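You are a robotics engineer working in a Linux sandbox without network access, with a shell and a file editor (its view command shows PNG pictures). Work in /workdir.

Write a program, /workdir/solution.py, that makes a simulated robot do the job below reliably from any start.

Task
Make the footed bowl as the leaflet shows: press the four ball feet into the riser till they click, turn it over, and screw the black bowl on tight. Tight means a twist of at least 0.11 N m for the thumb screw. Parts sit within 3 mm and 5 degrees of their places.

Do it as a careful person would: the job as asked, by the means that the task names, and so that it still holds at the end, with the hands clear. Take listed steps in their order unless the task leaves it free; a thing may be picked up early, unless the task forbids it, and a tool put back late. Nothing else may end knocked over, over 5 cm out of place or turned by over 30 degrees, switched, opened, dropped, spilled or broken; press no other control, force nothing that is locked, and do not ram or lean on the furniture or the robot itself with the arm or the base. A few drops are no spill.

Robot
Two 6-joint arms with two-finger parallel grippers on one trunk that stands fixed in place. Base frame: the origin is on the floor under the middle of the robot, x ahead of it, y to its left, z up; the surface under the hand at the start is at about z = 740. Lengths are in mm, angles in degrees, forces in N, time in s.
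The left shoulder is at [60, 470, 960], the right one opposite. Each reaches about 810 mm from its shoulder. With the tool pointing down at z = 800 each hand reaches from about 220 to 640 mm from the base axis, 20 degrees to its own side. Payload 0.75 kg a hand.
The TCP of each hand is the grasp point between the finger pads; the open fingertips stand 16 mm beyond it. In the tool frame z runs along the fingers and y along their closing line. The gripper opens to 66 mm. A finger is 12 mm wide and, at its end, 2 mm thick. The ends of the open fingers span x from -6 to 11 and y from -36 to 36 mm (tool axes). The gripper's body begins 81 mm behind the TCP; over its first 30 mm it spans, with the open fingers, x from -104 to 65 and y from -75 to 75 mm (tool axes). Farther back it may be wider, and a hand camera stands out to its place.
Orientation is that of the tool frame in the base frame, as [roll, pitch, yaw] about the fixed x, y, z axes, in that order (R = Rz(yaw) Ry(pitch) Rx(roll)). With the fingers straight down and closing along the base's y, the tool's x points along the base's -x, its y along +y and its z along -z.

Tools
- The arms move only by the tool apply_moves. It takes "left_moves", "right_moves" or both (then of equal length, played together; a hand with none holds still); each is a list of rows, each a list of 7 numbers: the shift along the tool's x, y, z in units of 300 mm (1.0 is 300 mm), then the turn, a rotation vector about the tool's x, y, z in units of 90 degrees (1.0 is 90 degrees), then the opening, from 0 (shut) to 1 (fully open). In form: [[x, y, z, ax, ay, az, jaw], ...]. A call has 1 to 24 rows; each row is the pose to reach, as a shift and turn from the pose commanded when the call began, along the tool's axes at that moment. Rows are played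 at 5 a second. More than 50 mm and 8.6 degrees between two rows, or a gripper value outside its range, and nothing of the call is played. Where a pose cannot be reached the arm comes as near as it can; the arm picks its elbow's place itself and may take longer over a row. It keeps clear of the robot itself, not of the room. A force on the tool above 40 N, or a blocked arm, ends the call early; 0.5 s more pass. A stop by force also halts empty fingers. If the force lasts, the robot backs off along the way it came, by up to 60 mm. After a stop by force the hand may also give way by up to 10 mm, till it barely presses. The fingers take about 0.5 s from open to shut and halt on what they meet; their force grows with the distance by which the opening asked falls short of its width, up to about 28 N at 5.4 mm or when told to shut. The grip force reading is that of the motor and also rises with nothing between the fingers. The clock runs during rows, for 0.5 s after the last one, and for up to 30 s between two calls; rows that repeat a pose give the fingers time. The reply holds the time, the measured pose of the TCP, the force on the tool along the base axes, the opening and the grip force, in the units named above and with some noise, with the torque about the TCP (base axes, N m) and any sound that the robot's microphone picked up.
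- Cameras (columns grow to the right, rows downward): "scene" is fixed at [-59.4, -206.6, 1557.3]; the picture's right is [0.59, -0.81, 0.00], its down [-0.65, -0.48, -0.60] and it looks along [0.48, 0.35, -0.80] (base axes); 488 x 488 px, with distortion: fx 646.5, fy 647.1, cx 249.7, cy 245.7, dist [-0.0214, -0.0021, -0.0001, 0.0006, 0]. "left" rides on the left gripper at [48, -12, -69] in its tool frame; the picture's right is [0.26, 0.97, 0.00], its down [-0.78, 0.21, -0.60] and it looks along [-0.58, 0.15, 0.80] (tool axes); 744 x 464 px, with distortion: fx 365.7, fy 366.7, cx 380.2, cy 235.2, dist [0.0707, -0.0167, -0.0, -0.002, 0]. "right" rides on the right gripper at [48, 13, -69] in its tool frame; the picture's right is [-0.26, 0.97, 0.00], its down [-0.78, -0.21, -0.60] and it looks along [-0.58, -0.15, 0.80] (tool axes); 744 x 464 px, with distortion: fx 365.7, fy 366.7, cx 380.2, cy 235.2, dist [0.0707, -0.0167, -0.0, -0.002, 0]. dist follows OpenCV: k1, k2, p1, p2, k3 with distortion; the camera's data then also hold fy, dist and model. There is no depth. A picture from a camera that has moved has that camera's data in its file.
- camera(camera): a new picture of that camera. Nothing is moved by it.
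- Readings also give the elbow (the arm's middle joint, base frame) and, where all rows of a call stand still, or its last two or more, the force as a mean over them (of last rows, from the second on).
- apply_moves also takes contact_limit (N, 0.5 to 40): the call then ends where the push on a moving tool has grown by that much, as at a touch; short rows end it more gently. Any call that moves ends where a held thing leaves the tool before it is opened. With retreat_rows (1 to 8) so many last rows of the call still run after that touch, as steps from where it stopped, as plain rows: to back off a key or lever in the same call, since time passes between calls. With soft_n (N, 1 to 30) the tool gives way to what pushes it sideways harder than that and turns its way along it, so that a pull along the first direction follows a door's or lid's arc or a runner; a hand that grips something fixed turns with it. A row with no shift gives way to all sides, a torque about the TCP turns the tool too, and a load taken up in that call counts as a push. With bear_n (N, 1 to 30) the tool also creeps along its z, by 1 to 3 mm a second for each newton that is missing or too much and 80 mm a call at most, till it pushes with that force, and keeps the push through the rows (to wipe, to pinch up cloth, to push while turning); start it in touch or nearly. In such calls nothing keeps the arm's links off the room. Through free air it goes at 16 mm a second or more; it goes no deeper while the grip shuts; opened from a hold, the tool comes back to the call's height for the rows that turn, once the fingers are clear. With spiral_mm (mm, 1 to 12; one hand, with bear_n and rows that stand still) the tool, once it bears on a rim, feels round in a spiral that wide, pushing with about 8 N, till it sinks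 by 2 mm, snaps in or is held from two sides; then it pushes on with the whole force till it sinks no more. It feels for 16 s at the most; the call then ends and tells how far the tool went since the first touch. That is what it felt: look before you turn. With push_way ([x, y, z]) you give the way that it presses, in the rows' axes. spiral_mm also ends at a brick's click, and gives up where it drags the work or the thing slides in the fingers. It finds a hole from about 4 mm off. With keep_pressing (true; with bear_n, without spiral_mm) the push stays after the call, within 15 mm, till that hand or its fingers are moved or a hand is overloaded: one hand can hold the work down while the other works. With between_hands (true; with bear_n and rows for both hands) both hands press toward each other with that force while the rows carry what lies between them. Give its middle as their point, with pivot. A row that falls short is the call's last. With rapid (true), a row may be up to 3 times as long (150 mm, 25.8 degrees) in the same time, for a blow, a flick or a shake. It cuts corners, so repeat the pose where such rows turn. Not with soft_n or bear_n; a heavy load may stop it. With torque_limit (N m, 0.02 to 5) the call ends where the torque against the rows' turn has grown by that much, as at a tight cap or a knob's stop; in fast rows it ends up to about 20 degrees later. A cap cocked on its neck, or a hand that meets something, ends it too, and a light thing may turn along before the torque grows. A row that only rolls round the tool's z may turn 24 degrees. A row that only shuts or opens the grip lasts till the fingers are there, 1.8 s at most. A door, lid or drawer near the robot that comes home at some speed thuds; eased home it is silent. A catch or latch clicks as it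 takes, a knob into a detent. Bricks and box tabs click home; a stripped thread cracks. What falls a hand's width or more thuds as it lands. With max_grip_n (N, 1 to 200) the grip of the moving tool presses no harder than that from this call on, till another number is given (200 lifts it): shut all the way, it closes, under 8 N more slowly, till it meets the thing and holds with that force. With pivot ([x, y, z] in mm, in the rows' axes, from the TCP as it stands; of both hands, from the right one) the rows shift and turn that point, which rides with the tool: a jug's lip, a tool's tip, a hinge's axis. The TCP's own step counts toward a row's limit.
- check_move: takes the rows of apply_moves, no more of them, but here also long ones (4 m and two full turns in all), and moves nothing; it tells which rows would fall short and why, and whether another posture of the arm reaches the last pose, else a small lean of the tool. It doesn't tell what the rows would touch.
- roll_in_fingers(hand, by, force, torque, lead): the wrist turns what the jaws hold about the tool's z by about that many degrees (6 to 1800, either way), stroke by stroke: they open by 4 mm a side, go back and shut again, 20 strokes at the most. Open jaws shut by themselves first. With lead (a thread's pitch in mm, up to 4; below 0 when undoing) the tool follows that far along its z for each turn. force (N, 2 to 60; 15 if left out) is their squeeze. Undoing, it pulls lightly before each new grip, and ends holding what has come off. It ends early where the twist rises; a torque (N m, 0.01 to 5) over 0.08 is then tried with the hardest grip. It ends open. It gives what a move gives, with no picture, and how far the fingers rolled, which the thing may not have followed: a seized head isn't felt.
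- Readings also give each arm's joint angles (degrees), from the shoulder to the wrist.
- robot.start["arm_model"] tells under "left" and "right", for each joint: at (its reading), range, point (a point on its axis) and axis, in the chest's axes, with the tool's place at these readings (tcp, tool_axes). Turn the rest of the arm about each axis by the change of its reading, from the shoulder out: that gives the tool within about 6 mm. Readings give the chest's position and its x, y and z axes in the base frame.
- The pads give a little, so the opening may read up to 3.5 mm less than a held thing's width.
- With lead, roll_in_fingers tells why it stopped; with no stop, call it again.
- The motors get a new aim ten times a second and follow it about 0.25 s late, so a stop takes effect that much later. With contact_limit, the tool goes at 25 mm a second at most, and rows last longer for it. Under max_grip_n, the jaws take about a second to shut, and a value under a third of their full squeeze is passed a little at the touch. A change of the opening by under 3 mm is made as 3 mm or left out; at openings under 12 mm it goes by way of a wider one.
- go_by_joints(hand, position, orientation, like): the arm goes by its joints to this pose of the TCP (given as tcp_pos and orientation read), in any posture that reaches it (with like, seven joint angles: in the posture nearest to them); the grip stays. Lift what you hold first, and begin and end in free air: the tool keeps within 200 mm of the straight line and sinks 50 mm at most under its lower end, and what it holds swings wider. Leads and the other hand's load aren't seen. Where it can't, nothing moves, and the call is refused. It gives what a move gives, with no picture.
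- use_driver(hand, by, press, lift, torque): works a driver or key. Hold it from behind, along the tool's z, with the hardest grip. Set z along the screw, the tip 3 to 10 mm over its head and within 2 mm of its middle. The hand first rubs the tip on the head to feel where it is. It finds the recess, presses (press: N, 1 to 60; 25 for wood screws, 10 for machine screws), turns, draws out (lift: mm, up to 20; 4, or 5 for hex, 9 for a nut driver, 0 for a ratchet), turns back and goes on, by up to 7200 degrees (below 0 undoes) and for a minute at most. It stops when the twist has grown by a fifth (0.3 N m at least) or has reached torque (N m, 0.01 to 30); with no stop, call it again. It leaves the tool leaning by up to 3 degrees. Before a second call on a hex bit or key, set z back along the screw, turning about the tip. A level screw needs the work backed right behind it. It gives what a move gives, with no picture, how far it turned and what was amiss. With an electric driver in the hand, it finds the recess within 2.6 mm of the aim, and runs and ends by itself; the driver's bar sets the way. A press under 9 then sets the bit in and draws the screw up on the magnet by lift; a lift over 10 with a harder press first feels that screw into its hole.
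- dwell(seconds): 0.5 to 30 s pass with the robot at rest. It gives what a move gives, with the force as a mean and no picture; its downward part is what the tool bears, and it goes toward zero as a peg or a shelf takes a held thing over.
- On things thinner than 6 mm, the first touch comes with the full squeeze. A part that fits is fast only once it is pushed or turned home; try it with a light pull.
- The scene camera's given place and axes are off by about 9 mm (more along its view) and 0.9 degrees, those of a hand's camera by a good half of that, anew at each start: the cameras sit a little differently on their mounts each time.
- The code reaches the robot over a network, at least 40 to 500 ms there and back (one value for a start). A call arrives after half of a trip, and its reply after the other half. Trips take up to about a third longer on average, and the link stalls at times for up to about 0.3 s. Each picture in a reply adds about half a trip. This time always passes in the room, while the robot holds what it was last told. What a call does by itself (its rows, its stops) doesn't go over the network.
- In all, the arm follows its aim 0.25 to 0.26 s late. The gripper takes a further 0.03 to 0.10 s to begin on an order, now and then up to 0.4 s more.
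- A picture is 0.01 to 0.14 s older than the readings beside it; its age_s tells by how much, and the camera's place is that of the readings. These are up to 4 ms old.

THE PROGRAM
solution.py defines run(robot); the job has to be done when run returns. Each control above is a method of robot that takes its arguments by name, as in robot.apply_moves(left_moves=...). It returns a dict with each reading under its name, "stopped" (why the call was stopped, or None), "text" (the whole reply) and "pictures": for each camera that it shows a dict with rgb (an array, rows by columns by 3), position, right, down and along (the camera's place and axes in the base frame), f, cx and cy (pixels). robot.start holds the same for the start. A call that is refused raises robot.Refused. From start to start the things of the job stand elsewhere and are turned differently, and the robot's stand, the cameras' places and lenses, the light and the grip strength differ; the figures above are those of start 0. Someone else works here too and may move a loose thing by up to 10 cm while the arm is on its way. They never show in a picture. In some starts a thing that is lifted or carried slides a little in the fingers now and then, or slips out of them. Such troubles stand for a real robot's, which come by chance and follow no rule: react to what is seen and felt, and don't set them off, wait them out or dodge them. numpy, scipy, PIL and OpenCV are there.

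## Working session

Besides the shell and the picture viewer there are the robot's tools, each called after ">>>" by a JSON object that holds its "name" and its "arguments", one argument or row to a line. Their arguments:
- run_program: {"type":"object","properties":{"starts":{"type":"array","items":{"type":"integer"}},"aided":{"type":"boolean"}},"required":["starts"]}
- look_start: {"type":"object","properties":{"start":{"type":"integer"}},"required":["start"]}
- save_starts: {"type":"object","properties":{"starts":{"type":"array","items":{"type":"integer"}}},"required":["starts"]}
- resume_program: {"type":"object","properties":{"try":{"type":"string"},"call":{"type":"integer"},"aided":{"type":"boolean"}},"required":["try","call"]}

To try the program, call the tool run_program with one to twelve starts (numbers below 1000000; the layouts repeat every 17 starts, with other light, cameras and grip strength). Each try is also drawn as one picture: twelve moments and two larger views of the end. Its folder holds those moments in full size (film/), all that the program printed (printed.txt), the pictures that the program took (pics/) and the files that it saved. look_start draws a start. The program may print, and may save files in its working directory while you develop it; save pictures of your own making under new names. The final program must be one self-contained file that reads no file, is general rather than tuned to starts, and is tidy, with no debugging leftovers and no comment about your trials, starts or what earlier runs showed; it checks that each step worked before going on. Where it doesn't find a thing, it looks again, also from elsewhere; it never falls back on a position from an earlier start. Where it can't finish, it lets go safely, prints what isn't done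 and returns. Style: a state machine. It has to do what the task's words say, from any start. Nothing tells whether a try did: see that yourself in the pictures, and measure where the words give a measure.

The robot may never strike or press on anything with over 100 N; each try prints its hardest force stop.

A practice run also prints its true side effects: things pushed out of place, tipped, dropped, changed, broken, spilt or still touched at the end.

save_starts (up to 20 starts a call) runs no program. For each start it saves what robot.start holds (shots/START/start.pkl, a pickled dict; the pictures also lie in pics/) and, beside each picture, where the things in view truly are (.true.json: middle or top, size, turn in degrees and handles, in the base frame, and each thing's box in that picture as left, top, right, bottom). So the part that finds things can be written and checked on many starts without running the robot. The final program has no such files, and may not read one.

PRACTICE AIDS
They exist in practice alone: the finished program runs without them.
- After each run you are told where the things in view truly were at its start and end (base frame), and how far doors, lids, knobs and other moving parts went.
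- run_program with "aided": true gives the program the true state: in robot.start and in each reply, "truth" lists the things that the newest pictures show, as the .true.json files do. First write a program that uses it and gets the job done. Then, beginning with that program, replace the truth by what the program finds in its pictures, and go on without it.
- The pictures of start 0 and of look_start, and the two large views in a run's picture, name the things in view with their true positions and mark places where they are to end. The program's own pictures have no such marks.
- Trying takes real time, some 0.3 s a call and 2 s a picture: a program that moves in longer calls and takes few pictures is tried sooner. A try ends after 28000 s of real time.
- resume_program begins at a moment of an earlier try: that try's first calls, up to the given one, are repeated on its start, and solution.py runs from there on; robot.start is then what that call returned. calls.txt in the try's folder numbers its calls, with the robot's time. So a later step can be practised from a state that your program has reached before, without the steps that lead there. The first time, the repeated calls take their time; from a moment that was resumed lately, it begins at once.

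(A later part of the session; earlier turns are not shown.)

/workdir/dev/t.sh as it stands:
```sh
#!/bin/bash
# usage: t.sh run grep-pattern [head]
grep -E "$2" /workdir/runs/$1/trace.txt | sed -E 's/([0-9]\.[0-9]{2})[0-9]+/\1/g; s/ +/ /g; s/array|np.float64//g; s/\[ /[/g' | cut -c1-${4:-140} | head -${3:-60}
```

>>> {"name": "run_program", "arguments": {
  "starts": [43,45,47,49,50,51,52,53,54,55]
}}

```text
start 43: the program ran to its end; ended at 1385 s after 629 calls; force stops 0; side effects: none; picture: runs/044_start43/film.png
truly, at the start (base frame, mm): round riser middle [380.0, 90.0, 758.0], turned -91.0 degrees; black bowl middle [444.0, 308.0, 774.0], turned 75.0 degrees; ball foot middle [285.0, 52.0, 760.0], turned -68.0 degrees; ball foot middle [503.0, -29.0, 759.0], turned 128.0 degrees; ball foot middle [474.0, -128.0, 760.0], turned -47.0 degrees; ball foot middle [295.0, -235.0, 751.0], turned -95.0 degrees; thumb screw middle [428.0, -100.0, 770.0], turned -91.0 degrees; bowl project board middle [470.0, 89.0, 752.0], turned -91.0 degrees; bowl leaflet middle [644.0, 87.0, 882.0], turned -91.0 degrees
truly, at the end (base frame, mm): round riser middle [378.0, 92.0, 758.0], turned -91.0 degrees; black bowl middle [444.0, 308.0, 774.0], turned 75.0 degrees; ball foot middle [404.0, 65.0, 773.0], turned -171.0 degrees; ball foot middle [503.0, -29.0, 759.0], turned 128.0 degrees; ball foot middle [350.0, 66.0, 773.0], turned 87.0 degrees; ball foot middle [405.0, 119.0, 773.0], turned -173.0 degrees; thumb screw middle [428.0, -100.0, 770.0], turned -91.0 degrees; teal t-shirt middle [428.0, -489.0, 772.0], its own corners (two of the hem, then the upper outer ends) [[403.0, -516.0, 741.0], [413.0, -457.0, 741.0], [398.0,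 -398.0, 741.0], [472.0, -533.0, 741.0]], the middle of its top edge [443.0, -465.0, 801.0], 19% lying open
truly, parts that move: door lever turns from 0 (shut) to 40 (open) degrees: -0 at the start, -0 to -0 on the way, -0 at the end
Setback in take_foot: a foot is not where it was
Setback in take_foot: a foot is not where it was
Setback in take_foot: a foot is not where it was
Setback in take_foot: a foot is not where it was
Setback in take_foot: a foot is not where it was
Not done: the four feet pressed into the riser, the riser turned over, the bowl set on the riser, the screw tightened

start 45: the program ran to its end; ended at 1257 s after 714 calls; force stops 0; side effects: none; picture: runs/044_start45/film.png
truly, at the start (base frame, mm): round riser middle [430.0, 78.0, 758.0], turned -90.0 degrees; black bowl middle [447.0, 355.0, 772.0], turned 73.0 degrees; ball foot middle [314.0, -226.0, 751.0], turned -47.0 degrees; ball foot middle [324.0, -72.0, 760.0], turned -91.0 degrees; ball foot middle [553.0, -169.0, 760.0], turned -98.0 degrees; ball foot middle [486.0, -163.0, 760.0], turned -179.0 degrees; thumb screw middle [478.0, -112.0, 770.0], turned -90.0 degrees; bowl project board middle [520.0, 78.0, 752.0], turned -90.0 degrees; teal t-shirt middle [478.0, -438.0, 772.0], its own corners (two of the hem, then the upper outer ends) [[453.0, -466.0, 741.0], [464.0, -407.0, 741.0], [448.0, -348.0, 741.0], [523.0, -483.0, 741.0]], the middle of its top edge [493.0, -415.0, 801.0], 19% lying open; bowl leaflet middle [693.0, 77.0, 882.0], turned -90.0 degrees
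truly, at the end (base frame, mm): round riser middle [333.0, 94.0, 781.0], turned -67.0 degrees; black bowl middle [334.0, 94.0, 812.0], turned -81.0 degrees; ball foot middle [347.0, 129.0, 766.0], turned 23.0 degrees; ball foot middle [298.0, 108.0, 766.0], turned 161.0 degrees; thumb screw middle [333.0, 94.0, 796.0], turned -93.0 degrees; teal t-shirt middle [478.0, -438.0, 772.0], its own corners (two of the hem, then the upper outer ends) [[453.0, -466.0, 741.0], [464.0, -407.0, 741.0], [448.0, -348.0, 741.0], [523.0, -483.0, 741.0]], the middle of its top edge [493.0, -415.0, 801.0], 19% lying open
Setback in set_bowl: a pose is out of the arm's reach
Done: the footed bowl is made.

start 47: the program ran to its end; ended at 1008 s after 594 calls; force stops 0; side effects: none; picture: runs/044_start47/film.png
truly, at the start (base frame, mm): round riser middle [436.0, 24.0, 758.0], turned -89.0 degrees; black bowl middle [372.0, 179.0, 774.0], turned -177.0 degrees; ball foot middle [472.0, -255.0, 752.0], turned -43.0 degrees; ball foot middle [314.0, -30.0, 760.0], turned -156.0 degrees; ball foot middle [561.0, -89.0, 760.0], turned -91.0 degrees; ball foot middle [528.0, 27.0, 760.0], turned 114.0 degrees; thumb screw middle [490.0, -165.0, 770.0], turned -89.0 degrees; bowl project board middle [526.0, 26.0, 752.0], turned -89.0 degrees; teal t-shirt middle [478.0, -439.0, 772.0], its own corners (two of the hem, then the upper outer ends) [[453.0, -466.0, 741.0], [463.0, -407.0, 741.0], [448.0, -348.0, 741.0], [522.0, -483.0, 741.0]], the middle of its top edge [493.0, -415.0, 801.0], 19% lying open
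truly, at the end (base frame, mm): round riser middle [412.0, 58.0, 781.0], turned -97.0 degrees; black bowl middle [412.0, 57.0, 812.0], turned 99.0 degrees; thumb screw middle [412.0, 58.0, 796.0], turned -64.0 degrees; teal t-shirt middle [478.0, -439.0, 772.0], its own corners (two of the hem, then the upper outer ends) [[453.0, -466.0, 741.0], [463.0, -407.0, 741.0], [448.0, -348.0, 741.0], [522.0, -483.0, 741.0]], the middle of its top edge [493.0, -415.0, 801.0], 19% lying open
Done: the footed bowl is made.

start 49: the program ran to its end; ended at 635 s after 354 calls; force stops 0; side effects: none; picture: runs/044_start49/film.png
truly, at the start (base frame, mm): round riser middle [423.0, 128.0, 758.0], turned -90.0 degrees; black bowl middle [427.0, 360.0, 774.0], turned 66.0 degrees; ball foot middle [555.0, -27.0, 760.0], turned -28.0 degrees; ball foot middle [538.0, 53.0, 760.0], turned -128.0 degrees; ball foot middle [304.0, -63.0, 760.0], turned -45.0 degrees; ball foot middle [424.0, -7.0, 760.0], turned -140.0 degrees; thumb screw middle [474.0, -62.0, 770.0], turned -90.0 degrees; teal t-shirt middle [478.0, -338.0, 772.0], its own corners (two of the hem, then the upper outer ends) [[453.0, -366.0, 741.0], [464.0, -307.0, 741.0], [448.0, -248.0, 741.0], [523.0, -383.0, 741.0]], the middle of its top edge [493.0, -315.0, 801.0], 19% lying open; bowl project board middle [513.0, 128.0, 752.0], turned -90.0 degrees; bowl leaflet middle [686.0, 129.0, 882.0], turned -90.0 degrees
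truly, at the end (base frame, mm): round riser middle [416.0, 132.0, 758.0], turned -88.0 degrees; black bowl middle [427.0, 359.0, 774.0], turned 67.0 degrees; ball foot middle [301.0, -64.0, 759.0], turned -97.0 degrees; ball foot middle [442.0, 160.0, 773.0], turned 177.0 degrees; ball foot middle [444.0, 107.0, 773.0], turned 46.0 degrees; ball foot middle [390.0, 104.0, 773.0], turned -152.0 degrees; thumb screw middle [475.0, -63.0, 770.0], turned -90.0 degrees; teal t-shirt middle [478.0, -338.0, 772.0], its own corners (two of the hem, then the upper outer ends) [[453.0, -366.0, 741.0], [464.0, -307.0, 741.0], [448.0, -248.0, 741.0], [523.0, -383.0, 741.0]], the middle of its top edge [493.0, -315.0, 801.0], 19% lying open; beige diamond middle [360.0, -717.0, 748.0], turned -94.0 degrees; beige diamond middle [435.0, -717.0, 748.0], turned -68.0 degrees; black diamond middle [510.0, -717.0, 757.0], turned -106.0 degrees
Setback in survey: the mat was not made out
Setback in survey: the mat was not made out
Setback in survey: the mat was not made out
Setback in survey: the mat was not made out
Setback in survey: the mat was not made out
Not done: the four feet pressed into the riser, the riser turned over, the bowl set on the riser, the screw tightened

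start 50: the program ran to its end; ended at 1083 s after 599 calls; force stops 0; side effects: none; picture: runs/044_start50/film.png
truly, at the start (base frame, mm): round riser middle [394.0, 35.0, 758.0], turned -88.0 degrees; black bowl middle [440.0, 272.0, 774.0], turned 105.0 degrees; ball foot middle [293.0, 212.0, 760.0], turned 21.0 degrees; ball foot middle [255.0, -324.0, 751.0], turned -21.0 degrees; ball foot middle [537.0, -35.0, 760.0], turned -32.0 degrees; ball foot middle [410.0, -126.0, 760.0], turned -72.0 degrees; thumb screw middle [450.0, -153.0, 770.0], turned -88.0 degrees; bowl project board middle [484.0, 38.0, 752.0], turned -88.0 degrees; bowl leaflet middle [657.0, 43.0, 882.0], turned -88.0 degrees
truly, at the end (base frame, mm): round riser middle [279.0, 50.0, 781.0], turned -26.0 degrees; black bowl middle [279.0, 50.0, 812.0], turned 29.0 degrees; ball foot middle [291.0, 14.0, 766.0], turned 81.0 degrees; ball foot middle [243.0, 38.0, 766.0], turned -164.0 degrees; thumb screw middle [279.0, 50.0, 796.0], turned -92.0 degrees; teal t-shirt middle [428.0, -488.0, 772.0], its own corners (two of the hem, then the upper outer ends) [[403.0, -516.0, 741.0], [414.0, -457.0, 741.0], [398.0, -398.0, 741.0], [473.0, -533.0, 741.0]], the middle of its top edge [443.0, -465.0, 801.0], 19% lying open
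Done: the footed bowl is made.

start 51: the program ran to its end; ended at 958 s after 599 calls; force stops 0; side effects: none; picture: runs/044_start51/film.png
truly, at the start (base frame, mm): round riser middle [387.0, 65.0, 758.0], turned -89.0 degrees; black bowl middle [400.0, 348.0, 771.0], turned -84.0 degrees; ball foot middle [506.0, 110.0, 760.0], turned -142.0 degrees; ball foot middle [493.0, 44.0, 759.0], turned 54.0 degrees; ball foot middle [304.0, 17.0, 760.0], turned 138.0 degrees; ball foot middle [277.0, 77.0, 760.0], turned 179.0 degrees; thumb screw middle [439.0, -125.0, 770.0], turned -89.0 degrees; bowl project board middle [477.0, 66.0, 752.0], turned -89.0 degrees; bowl leaflet middle [651.0, 68.0, 882.0], turned -89.0 degrees
truly, at the end (base frame, mm): round riser middle [307.0, 88.0, 781.0], turned -27.0 degrees; black bowl middle [308.0, 88.0, 812.0], turned 170.0 degrees; ball foot middle [271.0, 76.0, 766.0], turned -145.0 degrees; ball foot middle [319.0, 52.0, 766.0], turned 152.0 degrees; thumb screw middle [307.0, 88.0, 796.0], turned -40.0 degrees; teal t-shirt middle [428.0, -489.0, 772.0], its own corners (two of the hem, then the upper outer ends) [[403.0, -516.0, 741.0], [413.0, -457.0, 741.0], [398.0, -398.0, 741.0], [472.0, -533.0, 741.0]], the middle of its top edge [443.0, -465.0, 801.0], 19% lying open
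Setback in fit_foot: the socket is not where it was
Done: the footed bowl is made.

start 52: the program ran to its end; ended at 1137 s after 555 calls; force stops 0; side effects: none; picture: runs/044_start52/film.png
truly, at the start (base frame, mm): round riser middle [457.0, 190.0, 758.0], turned -90.0 degrees; black bowl middle [479.0, 467.0, 772.0], turned -17.0 degrees; ball foot middle [539.0, 182.0, 760.0], turned -164.0 degrees; ball foot middle [431.0, 43.0, 760.0], turned -115.0 degrees; ball foot middle [456.0, 286.0, 760.0], turned 149.0 degrees; ball foot middle [349.0, -51.0, 760.0], turned -139.0 degrees; thumb screw middle [505.0, 0.0, 770.0], turned -90.0 degrees; bowl project board middle [547.0, 189.0, 752.0], turned -90.0 degrees; teal t-shirt middle [478.0, -339.0, 772.0], its own corners (two of the hem, then the upper outer ends) [[453.0, -366.0, 741.0], [463.0, -307.0, 741.0], [448.0, -248.0, 741.0], [522.0, -383.0, 741.0]], the middle of its top edge [493.0, -315.0, 801.0], 19% lying open; bowl leaflet middle [720.0, 188.0, 882.0], turned -90.0 degrees
truly, at the end (base frame, mm): round riser middle [435.0, 191.0, 781.0], turned -69.0 degrees; black bowl middle [436.0, 190.0, 812.0], turned -148.0 degrees; ball foot middle [401.0, 207.0, 766.0], turned 123.0 degrees; ball foot middle [451.0, 226.0, 766.0], turned -52.0 degrees; thumb screw middle [435.0, 191.0, 796.0], turned -112.0 degrees; teal t-shirt middle [478.0, -339.0, 772.0], its own corners (two of the hem, then the upper outer ends) [[453.0, -366.0, 741.0], [463.0, -307.0, 741.0], [448.0, -248.0, 741.0], [522.0, -383.0, 741.0]], the middle of its top edge [493.0, -315.0, 801.0], 19% lying open; beige diamond middle [360.0, -717.0, 748.0], turned -94.0 degrees; beige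 diamond middle [435.0, -717.0, 748.0], turned -68.0 degrees; black diamond middle [510.0, -717.0, 757.0], turned -106.0 degrees; bowl project board middle [546.0, 189.0, 752.0], turned -90.0 degrees
Done: the footed bowl is made.

start 53: the program ran to its end; ended at 1319 s after 625 calls; force stops 0; side effects: none; picture: runs/044_start53/film.png
truly, at the start (base frame, mm): round riser middle [477.0, 79.0, 758.0], turned -94.0 degrees; black bowl middle [487.0, 355.0, 772.0], turned 174.0 degrees; ball foot middle [579.0, -247.0, 750.0], turned 144.0 degrees; ball foot middle [332.0, -126.0, 760.0], turned 179.0 degrees; ball foot middle [524.0, 163.0, 760.0], turned 6.0 degrees; ball foot middle [420.0, -249.0, 750.0], turned 102.0 degrees; thumb screw middle [514.0, -114.0, 770.0], turned -94.0 degrees; bowl project board middle [567.0, 73.0, 752.0], turned -94.0 degrees; teal t-shirt middle [528.0, -489.0, 772.0], its own corners (two of the hem, then the upper outer ends) [[503.0, -516.0, 741.0], [513.0, -457.0, 741.0], [498.0, -398.0, 741.0], [572.0, -533.0, 741.0]], the middle of its top edge [543.0, -465.0, 801.0], 19% lying open; bowl leaflet middle [740.0, 61.0, 882.0], turned -94.0 degrees
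truly, at the end (base frame, mm): round riser middle [358.0, 105.0, 781.0], turned -33.0 degrees; black bowl middle [358.0, 105.0, 812.0], turned 15.0 degrees; ball foot middle [350.0, 142.0, 766.0], turned 9.0 degrees; thumb screw middle [358.0, 105.0, 796.0], turned 147.0 degrees; teal t-shirt middle [528.0, -489.0, 772.0], its own corners (two of the hem, then the upper outer ends) [[503.0, -516.0, 741.0], [513.0, -457.0, 741.0], [498.0, -398.0, 741.0], [572.0, -533.0, 741.0]], the middle of its top edge [543.0, -465.0, 801.0], 19% lying open
Done: the footed bowl is made.

start 54: the program ran to its end; ended at 974 s after 564 calls; force stops 0; side effects: none; picture: runs/044_start54/film.png
truly, at the start (base frame, mm): round riser middle [437.0, 235.0, 758.0], turned -93.0 degrees; black bowl middle [479.0, 452.0, 774.0], turned 148.0 degrees; ball foot middle [341.0, -59.0, 750.0], turned -17.0 degrees; ball foot middle [510.0, 94.0, 760.0], turned 174.0 degrees; ball foot middle [299.0, 165.0, 760.0], turned 149.0 degrees; ball foot middle [438.0, 54.0, 760.0], turned -3.0 degrees; thumb screw middle [476.0, 42.0, 770.0], turned -93.0 degrees; teal t-shirt middle [478.0, -289.0, 772.0], its own corners (two of the hem, then the upper outer ends) [[453.0, -316.0, 741.0], [463.0, -257.0, 741.0], [448.0, -198.0, 741.0], [522.0, -333.0, 741.0]], the middle of its top edge [493.0, -265.0, 801.0], 19% lying open; bowl project board middle [527.0, 229.0, 752.0], turned -93.0 degrees; bowl leaflet middle [701.0, 219.0, 882.0], turned -93.0 degrees
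truly, at the end (base frame, mm): round riser middle [423.0, 244.0, 781.0], turned -71.0 degrees; black bowl middle [423.0, 244.0, 812.0], turned 50.0 degrees; ball foot middle [439.0, 278.0, 766.0], turned 62.0 degrees; ball foot middle [389.0, 260.0, 766.0], turned 111.0 degrees; thumb screw middle [423.0, 244.0, 796.0], turned -155.0 degrees; teal t-shirt middle [478.0, -289.0, 772.0], its own corners (two of the hem, then the upper outer ends) [[453.0, -316.0, 741.0], [463.0, -257.0, 741.0], [448.0, -198.0, 741.0], [522.0, -333.0, 741.0]], the middle of its top edge [493.0, -265.0, 801.0], 19% lying open; beige diamond middle [360.0, -667.0, 748.0], turned -94.0 degrees; beige diamond middle [435.0, -667.0, 748.0], turned -68.0 degrees; black diamond middle [510.0, -667.0, 757.0], turned -106.0 degrees; bowl project board middle [527.0, 230.0, 752.0], turned -93.0 degrees
Done: the footed bowl is made.

start 55: the program ran to its end; ended at 1100 s after 603 calls; force stops 0; side effects: none; picture: runs/044_start55/film.png
truly, at the start (base frame, mm): round riser middle [473.0, 160.0, 758.0], turned -91.0 degrees; black bowl middle [494.0, 419.0, 774.0], turned -71.0 degrees; ball foot middle [486.0, -123.0, 750.0], turned -177.0 degrees; ball foot middle [560.0, -13.0, 759.0], turned -108.0 degrees; ball foot middle [560.0, 174.0, 760.0], turned 79.0 degrees; ball foot middle [555.0, 80.0, 760.0], turned -109.0 degrees; thumb screw middle [518.0, -31.0, 770.0], turned -91.0 degrees; bowl project board middle [562.0, 158.0, 752.0], turned -91.0 degrees; bowl leaflet middle [736.0, 154.0, 882.0], turned -91.0 degrees; teal t-shirt middle [528.0, -289.0, 772.0], its own corners (two of the hem, then the upper outer ends) [[503.0, -316.0, 741.0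], [513.0, -257.0, 741.0], [498.0, -198.0, 741.0], [572.0, -333.0, 741.0]], the middle of its top edge [543.0, -265.0, 801.0], 19% lying open
truly, at the end (base frame, mm): round riser middle [365.0, 163.0, 781.0], turned -45.0 degrees; black bowl middle [365.0, 163.0, 812.0], turned 173.0 degrees; ball foot middle [365.0, 201.0, 766.0], turned 37.0 degrees; thumb screw middle [365.0, 163.0, 796.0], turned -124.0 degrees; beige diamond middle [410.0, -667.0, 748.0], turned -94.0 degrees; teal t-shirt middle [528.0, -289.0, 772.0], its own corners (two of the hem, then the upper outer ends) [[503.0, -316.0, 741.0], [513.0, -257.0, 741.0], [498.0, -198.0, 741.0], [572.0, -333.0, 741.0]], the middle of its top edge [543.0, -265.0, 801.0], 19% lying open; beige diamond middle [485.0, -667.0, 748.0], turned -68.0 degrees; black diamond middle [560.0, -667.0, 757.0], turned -106.0 degrees
Done: the footed bowl is made.
```

```bash
cd /workdir; dev/t.sh 044_start43 'Setback|^--|foot |gold' 70 170
```

```text
-- SURVEY #0 t0
gold [499.6 -48.2 761.1] [468. -139.7 761.1] [270.8 32.7 761.1] [418.5 -115.7 780. ] [294.3 -259. 752.1]
-- CHECK_RISER #43 t97
-- TAKE_FOOT #46 t106
foot [270.5 33.7 761.1] tilt 84 heading -6 left carry lean 0 gap 15.3 cost 0.1
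-- LAY_DOWN #61 t130
-- TAKE_FOOT #69 t150
foot [278.9 19.7 761.1] tilt 67 heading -151 left fit lean 28 gap 12.7 cost -0.6
-- FIT_FOOT #85 t181
-- CHECK_RISER #105 t210
-- TAKE_FOOT #107 t214
foot [498.9 -47.6 761.1] tilt 68 heading 162 left carry lean 36 gap 13.5 cost 2.0
Setback in take_foot: a foot is not where it was
-- RECOVER #119 t247
-- SURVEY #120 t250
gold [468.1 -140.1 761.1] [293. -257.5 752.1] [501.3 -46.5 761.1] [417.9 -119.7 780. ]
-- CHECK_RISER #141 t289
-- TAKE_FOOT #144 t299
foot [468.5 -140.1 761.1] tilt 87 heading -108 right carry lean 12 gap 4.5 cost 1.2
-- LAY_DOWN #160 t333
-- TAKE_FOOT #165 t345
foot [279.6 18.3 761.1] tilt 67 heading -103 left fit lean 28 gap 8.6 cost -0.4
-- FIT_FOOT #184 t383
-- CHECK_RISER #208 t420
-- TAKE_FOOT #212 t429
foot [293.1 -256.7 752.1] tilt 83 heading 145 right carry lean 0 gap 10.1 cost 0.1
-- LAY_DOWN #227 t459
-- TAKE_FOOT #233 t473
foot [250.5 -12.2 761.1] tilt 81 heading -153 left fit lean 26 gap 8.6 cost 1.7
-- FIT_FOOT #252 t518
Setback in fit_foot: the socket is not where it was
-- RECOVER #256 t531
-- SURVEY #265 t550
gold [376.5 167.9 761.1] [417.2 -115.1 780. ] [498.6 -48.2 761.1]
-- CHECK_RISER #287 t590
-- TAKE_FOOT #290 t600
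foot [376.4 167.7 761.1] tilt 68 heading 62 left fit lean 26 gap 9.4 cost -0.2
-- FIT_FOOT #306 t628
-- CHECK_RISER #334 t667
-- TAKE_FOOT #336 t671
foot [499. -47.5 761.1] tilt 69 heading 163 left carry lean 45 gap 13.9 cost 2.1
Setback in take_foot: a foot is not where it was
-- RECOVER #349 t710
-- SURVEY #350 t712
gold [420.7 -117.1 780. ] [500.1 -46.7 761.1]
-- CHECK_RISER #373 t761
-- TAKE_FOOT #376 t773
foot [499. -47.5 761.1] tilt 67 heading 161 left carry lean 45 gap 13.8 cost 2.0
Setback in take_foot: a foot is not where it was
-- RECOVER #388 t806
-- SURVEY #389 t809
gold [499.8 -46.8 761.1] [416.9 -122.6 780. ]
-- CHECK_RISER #412 t854
-- TAKE_FOOT #415 t865
foot [499. -47.6 761.1] tilt 68 heading 162 left carry lean 45 gap 13.8 cost 2.0
Setback in take_foot: a foot is not where it was
-- RECOVER #427 t898
-- SURVEY #428 t901
gold [420.6 -118. 780. ] [499.6 -46.8 761.1]
-- CHECK_RISER #453 t953
-- TAKE_FOOT #456 t963
foot [498.9 -47.6 761.1] tilt 67 heading 161 left carry lean 45 gap 13.8 cost 2.0
Setback in take_foot: a foot is not where it was
-- RECOVER #468 t996
-- SURVEY #469 t999
gold [419.3 -116.3 780. ] [498.3 -49.8 761.1]
-- CHECK_RISER #492 t1048
-- TAKE_FOOT #495 t1059
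foot [498.9 -47.6 761.1] tilt 68 heading 162 left carry lean 45 gap 13.8 cost 2.0
Setback in take_foot: a foot is not where it was
```

```bash
cd /workdir; dev/t.sh 044_start49 'Setback|^--|foot |gold|views|Trace|Error' 70 170
```

```text
-- SURVEY #0 t0
left 9 views 9 on grid 4 unseen 0 11
right 9 views 9 on grid 4 unseen 0 10
gold [479.3 -74. 780. ] [561.8 -38.6 761.1] [306.5 -79.9 761.1] [429.6 -17. 761.1] [542.1 41.7 761.1]
-- CHECK_RISER #42 t86
-- TAKE_FOOT #45 t94
foot [306. -79.1 761.1] tilt 80 heading 15 right carry lean 0 gap 15.3 cost 0.2
-- LAY_DOWN #61 t125
-- TAKE_FOOT #69 t142
foot [310.9 23.1 761.1] tilt 81 heading -136 left fit lean 36 gap 6.2 cost 0.5
-- FIT_FOOT #86 t180
-- CHECK_RISER #112 t214
-- TAKE_FOOT #116 t225
foot [429.4 -17.1 761.1] tilt 80 heading -80 left fit lean 36 gap 6.2 cost 0.1
-- FIT_FOOT #131 t247
-- CHECK_RISER #157 t280
-- TAKE_FOOT #159 t284
foot [542.8 41.7 761.1] tilt 81 heading -66 left fit lean 40 gap 4.3 cost 0.4
-- FIT_FOOT #176 t312
-- CHECK_RISER #206 t349
-- TAKE_FOOT #209 t355
foot [561.5 -38. 761.1] tilt 85 heading -89 right carry lean 36 gap 10.2 cost 2.4
-- LAY_DOWN #225 t389
-- TAKE_FOOT #234 t410
foot [338.2 20.7 761.1] tilt 81 heading -118 left fit lean 26 gap 9.4 cost 1.6
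-- FIT_FOOT #255 t449
Setback in fit_foot: stopped in row 14 (left hand): the held thing left the tool; the commanded pose is now the measured one
-- RECOVER #256 t453
-- SURVEY #257 t454
left 7 views 7 on grid 4 unseen 0 5
Setback in survey: the mat was not made out
-- RECOVER #274 t487
-- SURVEY #274 t487
left 6 views 6 on grid 4 unseen 0 18
Setback in survey: the mat was not made out
-- RECOVER #286 t515
-- SURVEY #286 t515
left 7 views 7 on grid 4 unseen 0 7
Setback in survey: the mat was not made out
-- RECOVER #300 t538
-- SURVEY #300 t538
left 6 views 6 on grid 4 unseen 0 24
Setback in survey: the mat was not made out
-- RECOVER #312 t560
-- SURVEY #312 t560
left 6 views 6 on grid 4 unseen 1 16
Setback in survey: the mat was not made out
-- RECOVER #325 t584
-- SURVEY #325 t584
left 7 views 7 on grid 4 unseen 0 7
Setback in survey: the mat was not made out
-- RECOVER #339 t608
-- SURVEY #339 t608
left 7 views 7 on grid 4 unseen 0 6
Setback in survey: the mat was not made out
```

```bash
cd /workdir; cat dev/show.py; cat dev/harness.py; ls runs/044_start43 | head -30; cat parts/20_view.py
```

```text
import sys; sys.path.insert(0,'/workdir/dev')
from harness import *
import cv2, numpy as np
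# usage: show.py cols scale run:tagpart:slice ...
cols,sc=int(sys.argv[1]),float(sys.argv[2]); ims=[]
for a in sys.argv[3:]:
    run,tag,*sl=a.split(':'); vs=views(run,lambda k:tag in k["tag"])
    if sl: vs=vs[slice(*[int(x) if x else None for x in sl])] if len(sl)>1 else [vs[int(x)] for x in sl[0].split(',')]
    for v in vs:
        im=np.ascontiguousarray(v.rgb.astype(np.uint8)); cv2.putText(im,'%s #%d %s'%(run[4:],v.info['n'],v.tag),(5,455),0,.7,(255,0,255),2); ims.append(im)
sheet('/workdir/tmp/a.png',ims,cols,sc)
import pickle, time
class Logged:
    """wraps the robot, logs every call"""
    def __init__(s,robot):
        s._r=robot; s.start=robot.start; s.Refused=robot.Refused; s.f=open('log.pkl','wb'); s.n=0; s.truth=robot.start.get('truth'); s.t=0
        pickle.dump(('start',{},robot.start),s.f)
    def note(s,kind,obj): pickle.dump(('note:'+kind,obj,None),s.f); s.f.flush()
    def __getattr__(s,name):
        f=getattr(s._r,name)
        def g(**k):
            s.n+=1
            try: r=f(**k)
            except s.Refused as e:
                pickle.dump((name,k,{'refused':str(e)}),s.f); print('REFUSED',name,e); raise
            if r.get('truth'): s.truth=r['truth']
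            s.t=r.get('time',s.t)
            pickle.dump((name,k,{a:b for a,b in r.items() if a!='pictures'}),s.f); s.f.flush(); return r
        return g
    def thing(s,n): return [t for t in s.truth if t['name']==n]
def load(run):
    with open(f'/workdir/runs/{run}/log.pkl','rb') as f:
        while True:
            try: yield pickle.load(f)
            except (EOFError,pickle.UnpicklingError): return
def views(run,keep=lambda k:True):
    import numpy as np, cv2, core, functools
    class V(core.View):
        rgb=functools.cached_property(lambda v:v.raw.astype(np.float32))
        soft=functools.cached_property(lambda v:cv2.GaussianBlur(v.rgb,(0,0),1.0))
        light=functools.cached_property(lambda v:cv2.GaussianBlur(255*(v.rgb/255)**2.2,(0,0),1.0))
    out=[]
    for name,k,r in load(run):
        if name=='note:view' and keep(k):
            v=V.__new__(V); d=k.pop('v'); v.raw=d.pop('rgb'); v.__dict__.update(d)
            v.tag=k['tag']; v.side=k['side']; v.truth=k['truth']; v.info=k; out.append(v)
    return out
def sheet(path,ims,cols,sc=1.0):
    import numpy as np, cv2
    ims=[cv2.resize(np.clip(i if i.ndim==3 else np.dstack([i]*3),0,255).astype(np.uint8),None,fx=sc,fy=sc,interpolation=cv2.INTER_AREA if sc<1 else cv2.INTER_CUBIC) for i in ims]
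    h=max(i.shape[0] for i in ims);w=max(i.shape[1] for i in ims)
    ims=[np.pad(i,((0,h-i.shape[0]+1),(0,w-i.shape[1]+1),(0,0))) for i in ims]
    while len(ims)%cols: ims.append(np.zeros_like(ims[0]))
    cv2.imwrite(path,np.vstack([np.hstack(ims[i:i+cols]) for i in range(0,len(ims),cols)])[...,::-1])
def snap(path,obj,G):
    class P(pickle.Pickler):
        def persistent_id(s,o):
            if isinstance(o,Logged): return ('robot',)
            if isinstance(o,type) and G.get(o.__name__) is o and o.__module__ in('<run_path>','core'): return ('class',o.__name__)
    with open(path,'wb') as f: P(f).dump(obj)
def unsnap(path,G,robot):
    class U(pickle.Unpickler):
        def persistent_load(s,p): return robot if p[0]=='robot' else G[p[1]]
    with open(path,'rb') as f: return U(f).load()
def joint_log(run,side='left',aimed=None):
    """per apply_moves: n, q, command, torque, reply"""
    import numpy as np, core
    from core import Arm, linkage, joints_at, jacobian, turn
    L=list(load(run)); st=L[0][2]
    class R: start=st
    rd=dict(st); a=Arm(R,side,rd); c=a.aimed if aimed is None else aimed; n=0; out=[]
    for name,k,r in L[1:]:
        if name.startswith('note'): continue
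        n+=1
        if name=='go_by_joints' and k['hand']==side and 'refused' not in r: c=np.delete(np.array(k['like']),2)
        if name!='apply_moves' or side+'_moves' not in k or 'refused' in r: continue
        p,Rm=linkage(side,c)[:2]
        cs=[c]
        for row in k[side+'_moves']:
            c=joints_at(side,p+Rm@np.array(row[:3])*300,Rm@turn(np.array(row[3:6])*90),c); cs.append(c)
        rd.update(r); q=a.q; J=jacobian(side,q)
        F=np.array(r.get(side+'_mean force',r[side+'_wrist_force'])); M=np.array(r[side+'_moment'])
        tau=np.degrees(J[:3].T@np.array(r[side+'_wrist_force']))/1000+J[3:].T@M
        out.append(dict(cs=np.array(cs),n=n,q=q,c=c,tau=tau,sag=a.sag(q),F=F,r=r,k=k))
    return out
def scatter(X,Y,W=None,title='',size=300,line=False):
    import numpy as np, cv2
    X=np.array(X,float);Y=np.array(Y,float); im=np.full((size,size,3),255,np.uint8)
    f=lambda v,A:(v-A.min())/max(np.ptp(A),1e-9)*(size-50)+35
    for A,h in ((X,0),(Y,1)):
        st=10**np.floor(np.log10(max(np.ptp(A),1e-9))); st*=0.2 if np.ptp(A)/st<1.6 else 0.5 if np.ptp(A)/st<4 else 1
        for t in np.arange(np.ceil(A.min()/st),np.floor(A.max()/st)+1)*st:
            p=int(f(t,A))
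            if h: cv2.line(im,(30,size-p),(size,size-p),(220,)*3); cv2.putText(im,'%g'%round(t,4),(0,size-p),0,.35,(0,0,0))
            else: cv2.line(im,(p,0),(p,size-25),(220,)*3); cv2.putText(im,'%g'%round(t,4),(p-8,size-10),0,.35,(0,0,0))
    P=[(int(f(x,X)),size-int(f(y,Y))) for x,y in zip(X,Y)]
    for i,p in enumerate(P):
        w=0 if W is None else W[i]; cv2.circle(im,p,2 if line else 3,(int(255*max(w,0)),int(160*(1-abs(w))),int(255*max(-w,0))),-1)
        if line and i: cv2.line(im,P[i-1],p,(120,)*3)
    cv2.putText(im,title,(40,12),0,.45,(0,0,0)); return im
000_SURVEY.state
043_CHECK_RISER.state
046_TAKE_FOOT.state
061_LAY_DOWN.state
069_TAKE_FOOT.state
085_FIT_FOOT.state
105_CHECK_RISER.state
107_TAKE_FOOT.state
119_RECOVER.state
120_SURVEY.state
141_CHECK_RISER.state
144_TAKE_FOOT.state
160_LAY_DOWN.state
165_TAKE_FOOT.state
184_FIT_FOOT.state
208_CHECK_RISER.state
212_TAKE_FOOT.state
227_LAY_DOWN.state
233_TAKE_FOOT.state
252_FIT_FOOT.state
256_RECOVER.state
265_SURVEY.state
287_CHECK_RISER.state
290_TAKE_FOOT.state
306_FIT_FOOT.state
334_CHECK_RISER.state
336_TAKE_FOOT.state
349_RECOVER.state
350_SURVEY.state
373_CHECK_RISER.state

# ------------------------------------------------------------------ pictures

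class View:
    """A picture together with the place and the lens of its camera."""

    def __init__(self, picture):
        self.rgb = np.asarray(picture["rgb"], np.float32)
        self.pos = np.array(picture["position"], float)
        u, _, vt = np.linalg.svd(np.array([picture["right"], picture["down"], picture["along"]], float).T)
        self.axes = u @ vt
        self.lens = np.array([[picture["f"], 0, picture["cx"]],
                              [0, picture.get("fy", picture["f"]), picture["cy"]], [0, 0, 1.0]])
        self.dist = np.array(picture.get("dist", np.zeros(5)), float)
        self.soft = cv2.GaussianBlur(self.rgb, (0, 0), 1.0)
        self.light = cv2.GaussianBlur(255 * (self.rgb / 255) ** 2.2, (0, 0), 1.0)
        self.fingers = np.zeros(self.rgb.shape[:2], bool)

    def project(self, points):
        c = (np.asarray(points, float) - self.pos) @ self.axes
        depth = np.maximum(c[..., 2], 1e-3)
        x, y = np.clip(c[..., 0] / depth, -1.7, 1.7), np.clip(c[..., 1] / depth, -1.7, 1.7)
        r = x * x + y * y
        k1, k2, p1, p2, k3 = self.dist
        gain = 1 + r * (k1 + r * (k2 + r * k3))
        u = x * gain + 2 * p1 * x * y + p2 * (r + 2 * x * x)
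        v = y * gain + p1 * (r + 2 * y * y) + 2 * p2 * x * y
        return np.stack([self.lens[0, 0] * u + self.lens[0, 2], self.lens[1, 1] * v + self.lens[1, 2]], -1)

    def rays(self, pixels):
        pixels = np.asarray(pixels, float)
        flat = cv2.undistortPoints(pixels.reshape(-1, 1, 2), self.lens, self.dist).reshape(pixels.shape)
        return unit(np.concatenate([flat, np.ones_like(flat[..., :1])], -1)) @ self.axes.T

    def on_level(self, pixels, z):
        """Where the pixels' rays meet the level plane at height z."""
        d = self.rays(pixels)
        return self.pos + d * ((z - self.pos[2]) / np.minimum(d[..., 2], -1e-3))[..., None]

    def pixels_per_mm(self, point):
        return self.lens[0, 0] / max((point - self.pos) @ self.axes[:, 2], 1.0)

    def inside(self, pixels, margin=2):
        h, w = self.rgb.shape[:2]
        u, v = pixels[..., 0], pixels[..., 1]
        return (u >= margin) & (u <= w - 1 - margin) & (v >= margin) & (v <= h - 1 - margin)

    def shows(self, pixels, margin=2):
        """Which pixels lie in the picture and off the hand's own fingers."""
        return self.inside(pixels, margin) & (sample(self.fingers.astype(np.float32), pixels) < 0.5)


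def sample(image, pixels):
    """Bilinear values of an image at an array of (column, row) places."""
    flat = np.asarray(pixels, float).reshape(-1, 2)
    planes = image[..., None] if image.ndim == 2 else image
    values = [ndimage.map_coordinates(planes[..., k], flat[:, ::-1].T, order=1, mode="nearest")
              for k in range(planes.shape[2])]
    return np.stack(values, -1).reshape(np.shape(pixels)[:-1] + image.shape[2:])


def meet(sights):
    """The point nearest to the lines of sight of (view, point) pairs."""
    sideways = [np.eye(3) - np.outer(*[unit(point - view.pos)] * 2) for view, point in sights]
    return np.linalg.solve(sum(sideways), sum(m @ view.pos for m, (view, _) in zip(sideways, sights)))


def seek_edges(image, pixels, normals, reach):
    """Along each normal, the steepest rise of a grey image or change of a colour one, and its size."""
    steps = np.arange(-reach - 0.5, reach + 0.6, 0.5)
    profile = sample(image, pixels[:, None] + steps[:, None] * normals[:, None])
    slope = profile[:, 2:] - profile[:, :-2]
    if image.ndim == 3:
        slope = length(slope)
    best = np.clip(slope.argmax(1), 1, slope.shape[1] - 2)
    rows = np.arange(len(best))
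    a, b, c = (slope[rows, best + k] for k in (-1, 0, 1))
    shift = steps[best + 1] + 0.25 * np.clip((a - c) / np.minimum(a - 2 * b + c, -1e-6), -2, 2)
    return pixels + shift[:, None] * normals, np.where(b >= np.maximum(a, c), b, 0.0)


def mat_mask(view):
    red, green, blue = np.moveaxis(cv2.GaussianBlur(view.rgb, (0, 0), 2.0), -1, 0)
    return (green > 1.1 * red) & (green > 45) & (green > blue) & (blue > 0.65 * green)


# ------------------------------------------------------------ the mat's grid

def grid_lines(view, border):
    """Points on the mat's pale lines, left of y = border: their rays, the normals of the lines' planes, weights."""
    grey = np.log(view.rgb.mean(2) + 5)
    gx, gy, xx, xy, yy = (ndimage.gaussian_filter(grey, 1.6, order=o)
                          for o in ((0, 1), (1, 0), (0, 2), (1, 1), (2, 0)))
    mat = ndimage.binary_erosion(mat_mask(view) & ~view.fingers, iterations=6)
    if mat.sum() < 3000:
        return None
    spread = np.hypot((xx - yy) / 2, xy)
    ridge, along = spread - (xx + yy) / 2, spread + (xx + yy) / 2
    tilt = 0.5 * np.arctan2(2 * xy, xx - yy) + np.pi / 2
    nx, ny = np.cos(tilt), np.sin(tilt)
    off = (gx * nx + gy * ny) / np.maximum(ridge, 1e-9)
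    floor = max(0.0015, 3.5 * np.median(np.abs(xx[mat])))
    rows, cols = np.nonzero(mat & (ridge > floor) & (np.abs(along) < 0.45 * ridge) & (np.abs(off) < 0.6))
    if len(rows) < 150:
        return None
    keep = slice(None, None, len(rows) // 3000 + 1)
    at = rows[keep], cols[keep]
    pixels = np.c_[at[1] + off[at] * nx[at], at[0] + off[at] * ny[at]]
    rays = view.rays(pixels)
    planes = unit(np.cross(rays, view.rays(pixels + np.c_[-ny[at], nx[at]])))
    weight = np.minimum(ridge[at], np.percentile(ridge[at], 70))
    steep = (rays[:, 2] < -0.3) & (view.on_level(pixels, MAT_Z)[:, 1] > border)
    if steep.sum() < 150:
        return None
    return rays[steep] @ view.axes, planes[steep] @ view.axes, weight[steep] / weight[steep].mean()


def grid_heading(view, lines):
    """The heading of the mat's lines, within 45 degrees of straight ahead."""
    _, planes, weight = lines
    normal = planes @ view.axes.T
    return np.degrees(np.angle(np.sum(weight * np.exp(4j * np.arctan2(-normal[:, 0], normal[:, 1]))))) / 4


def fit_grid(lines, pos, axes, spread):
    """Correct a camera's pose in the grid's frame, given with its covariance.

    Returns the correction (shift, turn) and the covariance left, or None.
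    """
    rays, planes, weight = lines
    prior = np.linalg.inv(spread)
    twist = np.zeros(3)
    for scale in (0.15, 0.1, 0.07, 0.05, 0.04, 0.04):
        normal = planes @ (turn(twist) @ axes).T
        runs = (np.abs(normal[:, 1]) < np.abs(normal[:, 0])).astype(int)
        miss = normal[np.arange(len(runs)), runs]
        j = np.radians(np.cross(normal, np.eye(3)[runs]))
        w = weight / (1 + (miss / scale) ** 2) ** 2 / 0.15 ** 2
        hold = np.linalg.inv(spread[3:, 3:])
        twist -= np.linalg.solve(j.T @ (j * w[:, None]) + hold, j.T @ (w * miss) + hold @ twist)
    straight = np.abs(miss) < 0.15
    if straight.sum() < 120:
        return None
    rays, weight, fixed = rays[straight], weight[straight], 1 - runs[straight]
    rows = np.arange(len(rays))

    d = rays @ (turn(twist) @ axes).T
    slope = d[rows, fixed] / -d[:, 2]
    band = 3 * np.sqrt(spread[2, 2]) + 1
    heights = pos[2] + np.arange(-band, band, 0.25)
    waves = weight * np.exp(2j * np.pi * (pos[fixed] + heights[:, None] * slope) / GRID_PITCH)
    sums = np.stack([waves[:, fixed == k].sum(1) for k in (0, 1)], 1)
    best = np.abs(sums).sum(1).argmax()
    if np.abs(sums[best]).sum() < 0.45 * weight.sum():
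        return None
    x = np.r_[-np.angle(sums[best]) * GRID_PITCH / (2 * np.pi), heights[best] - pos[2], twist]

    for scale in (4, 3, 2, 1.5, 1, 1, 0.8, 0.8):
        d = rays @ (turn(x[3:]) @ axes).T
        height = pos[2] + x[2]
        slope = d[rows, fixed] / -d[:, 2]
        miss = (pos[fixed] + x[fixed] + height * slope + GRID_PITCH / 2) % GRID_PITCH - GRID_PITCH / 2
        pull = height * (np.eye(3)[fixed] + slope[:, None] * UP) / -d[:, 2:]
        pixel = length(pull) / 366
        j = np.c_[fixed == 0, fixed == 1, slope, np.radians(np.cross(d, pull))] / pixel[:, None]
        miss = miss / pixel
        w = weight / (1 + (miss / scale) ** 2) ** 2 / 3.0 ** 2
        known = j.T @ (j * w[:, None]) + prior
        x -= np.linalg.solve(known, j.T @ (w * miss) + prior @ x)
    if np.average(np.abs(miss) < 1.2, weights=weight) < 0.5 or x @ prior @ x > 80:
        return None
    return x, np.linalg.inv(known)


# ---------------------------------------------------------------- fingertips

def fingertip_edges(width):
    """Points on the outline of both fingertips as the hand camera sees it, and the outline's way."""
    points, ways = [], []
    for s in (-1, 1):
        corner = np.array([-1.2, s * width / 2, 16])
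        for run, steps, sense in (([10, 0, 0], np.linspace(0.15, 0.8, 8), -s),
                                  ([-7.95, s * 2.2, -22], np.linspace(0.06, 0.8, 10), s)):
            points.append(corner + np.outer(steps, run))
            ways.append(np.tile(sense * unit(run), (len(steps), 1)))
    return np.vstack(points), np.vstack(ways)


def fit_fingertips(view, tcp, axes, width):
    """How far the camera sits from its assumed place on the hand (tool axes), or None."""
    points, ways = fingertip_edges(width)

    def outline(shift):
        return view.project(tcp + (points - shift[..., None, :]) @ axes.T)

    way = unit(view.project(tcp + (points + ways) @ axes.T) - outline(np.zeros(3)))
    normals = np.c_[-way[:, 1], way[:, 0]]
    bright = view.soft.max(2)
    side, deep = np.arange(-10, 10.1, 1.25), np.arange(-20, 20.1, 2.0)
    shifts = np.stack(np.meshgrid(side, side, deep), -1).reshape(-1, 3) @ (axes.T @ view.axes).T
    pixels, grey = outline(shifts), np.log(bright + 10)
    contrast = np.clip(sample(grey, pixels + 4 * normals) - sample(grey, pixels - 4 * normals), -0.7, 0.7)
    shift = shifts[contrast.mean(1).argmax()]
    for reach in (7, 4, 3):
        edges, size = seek_edges(bright, outline(shift), normals, reach)
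        fit = least_squares(lambda s: np.sum((outline(s) - edges) * normals, 1) * (size > 6),
                            shift, loss="cauchy", f_scale=0.7)
        shift = fit.x
    agree = ((np.abs(fit.fun) < 1.2) & (size > 6)).reshape(2, -1).mean(1)
    return shift if agree.min() > 0.8 else None


FINGER_SHAPE = np.array([[9.3, -0.3, 16.5], [-1.8, -0.3, 16.5], [9.3, 2, 16.5], [-10, 1.7, -6], [19, 14, -22],
                         [-24, 5, -42], [27, 3, -45], [26, 22, -42]])
KNUCKLE_SHAPE = np.array([[x, y, z] for x, z in ((30, -42), (30, -62), (-24, -42)) for y in (0, 28)])


def finger_mask(view, tcp, axes, width):
    """The pixels that the hand's own fingers cover."""
    mask = np.zeros(view.rgb.shape[:2], np.uint8)
    for s in (-1, 1):
        for shape in (FINGER_SHAPE, KNUCKLE_SHAPE):
            corners = view.project(tcp + ((shape + [0, width / 2, 0]) * [1, s, 1]) @ axes.T)
            cv2.fillConvexPoly(mask, cv2.convexHull(corners.astype(np.int32)), 1)
    return mask.astype(bool)
```

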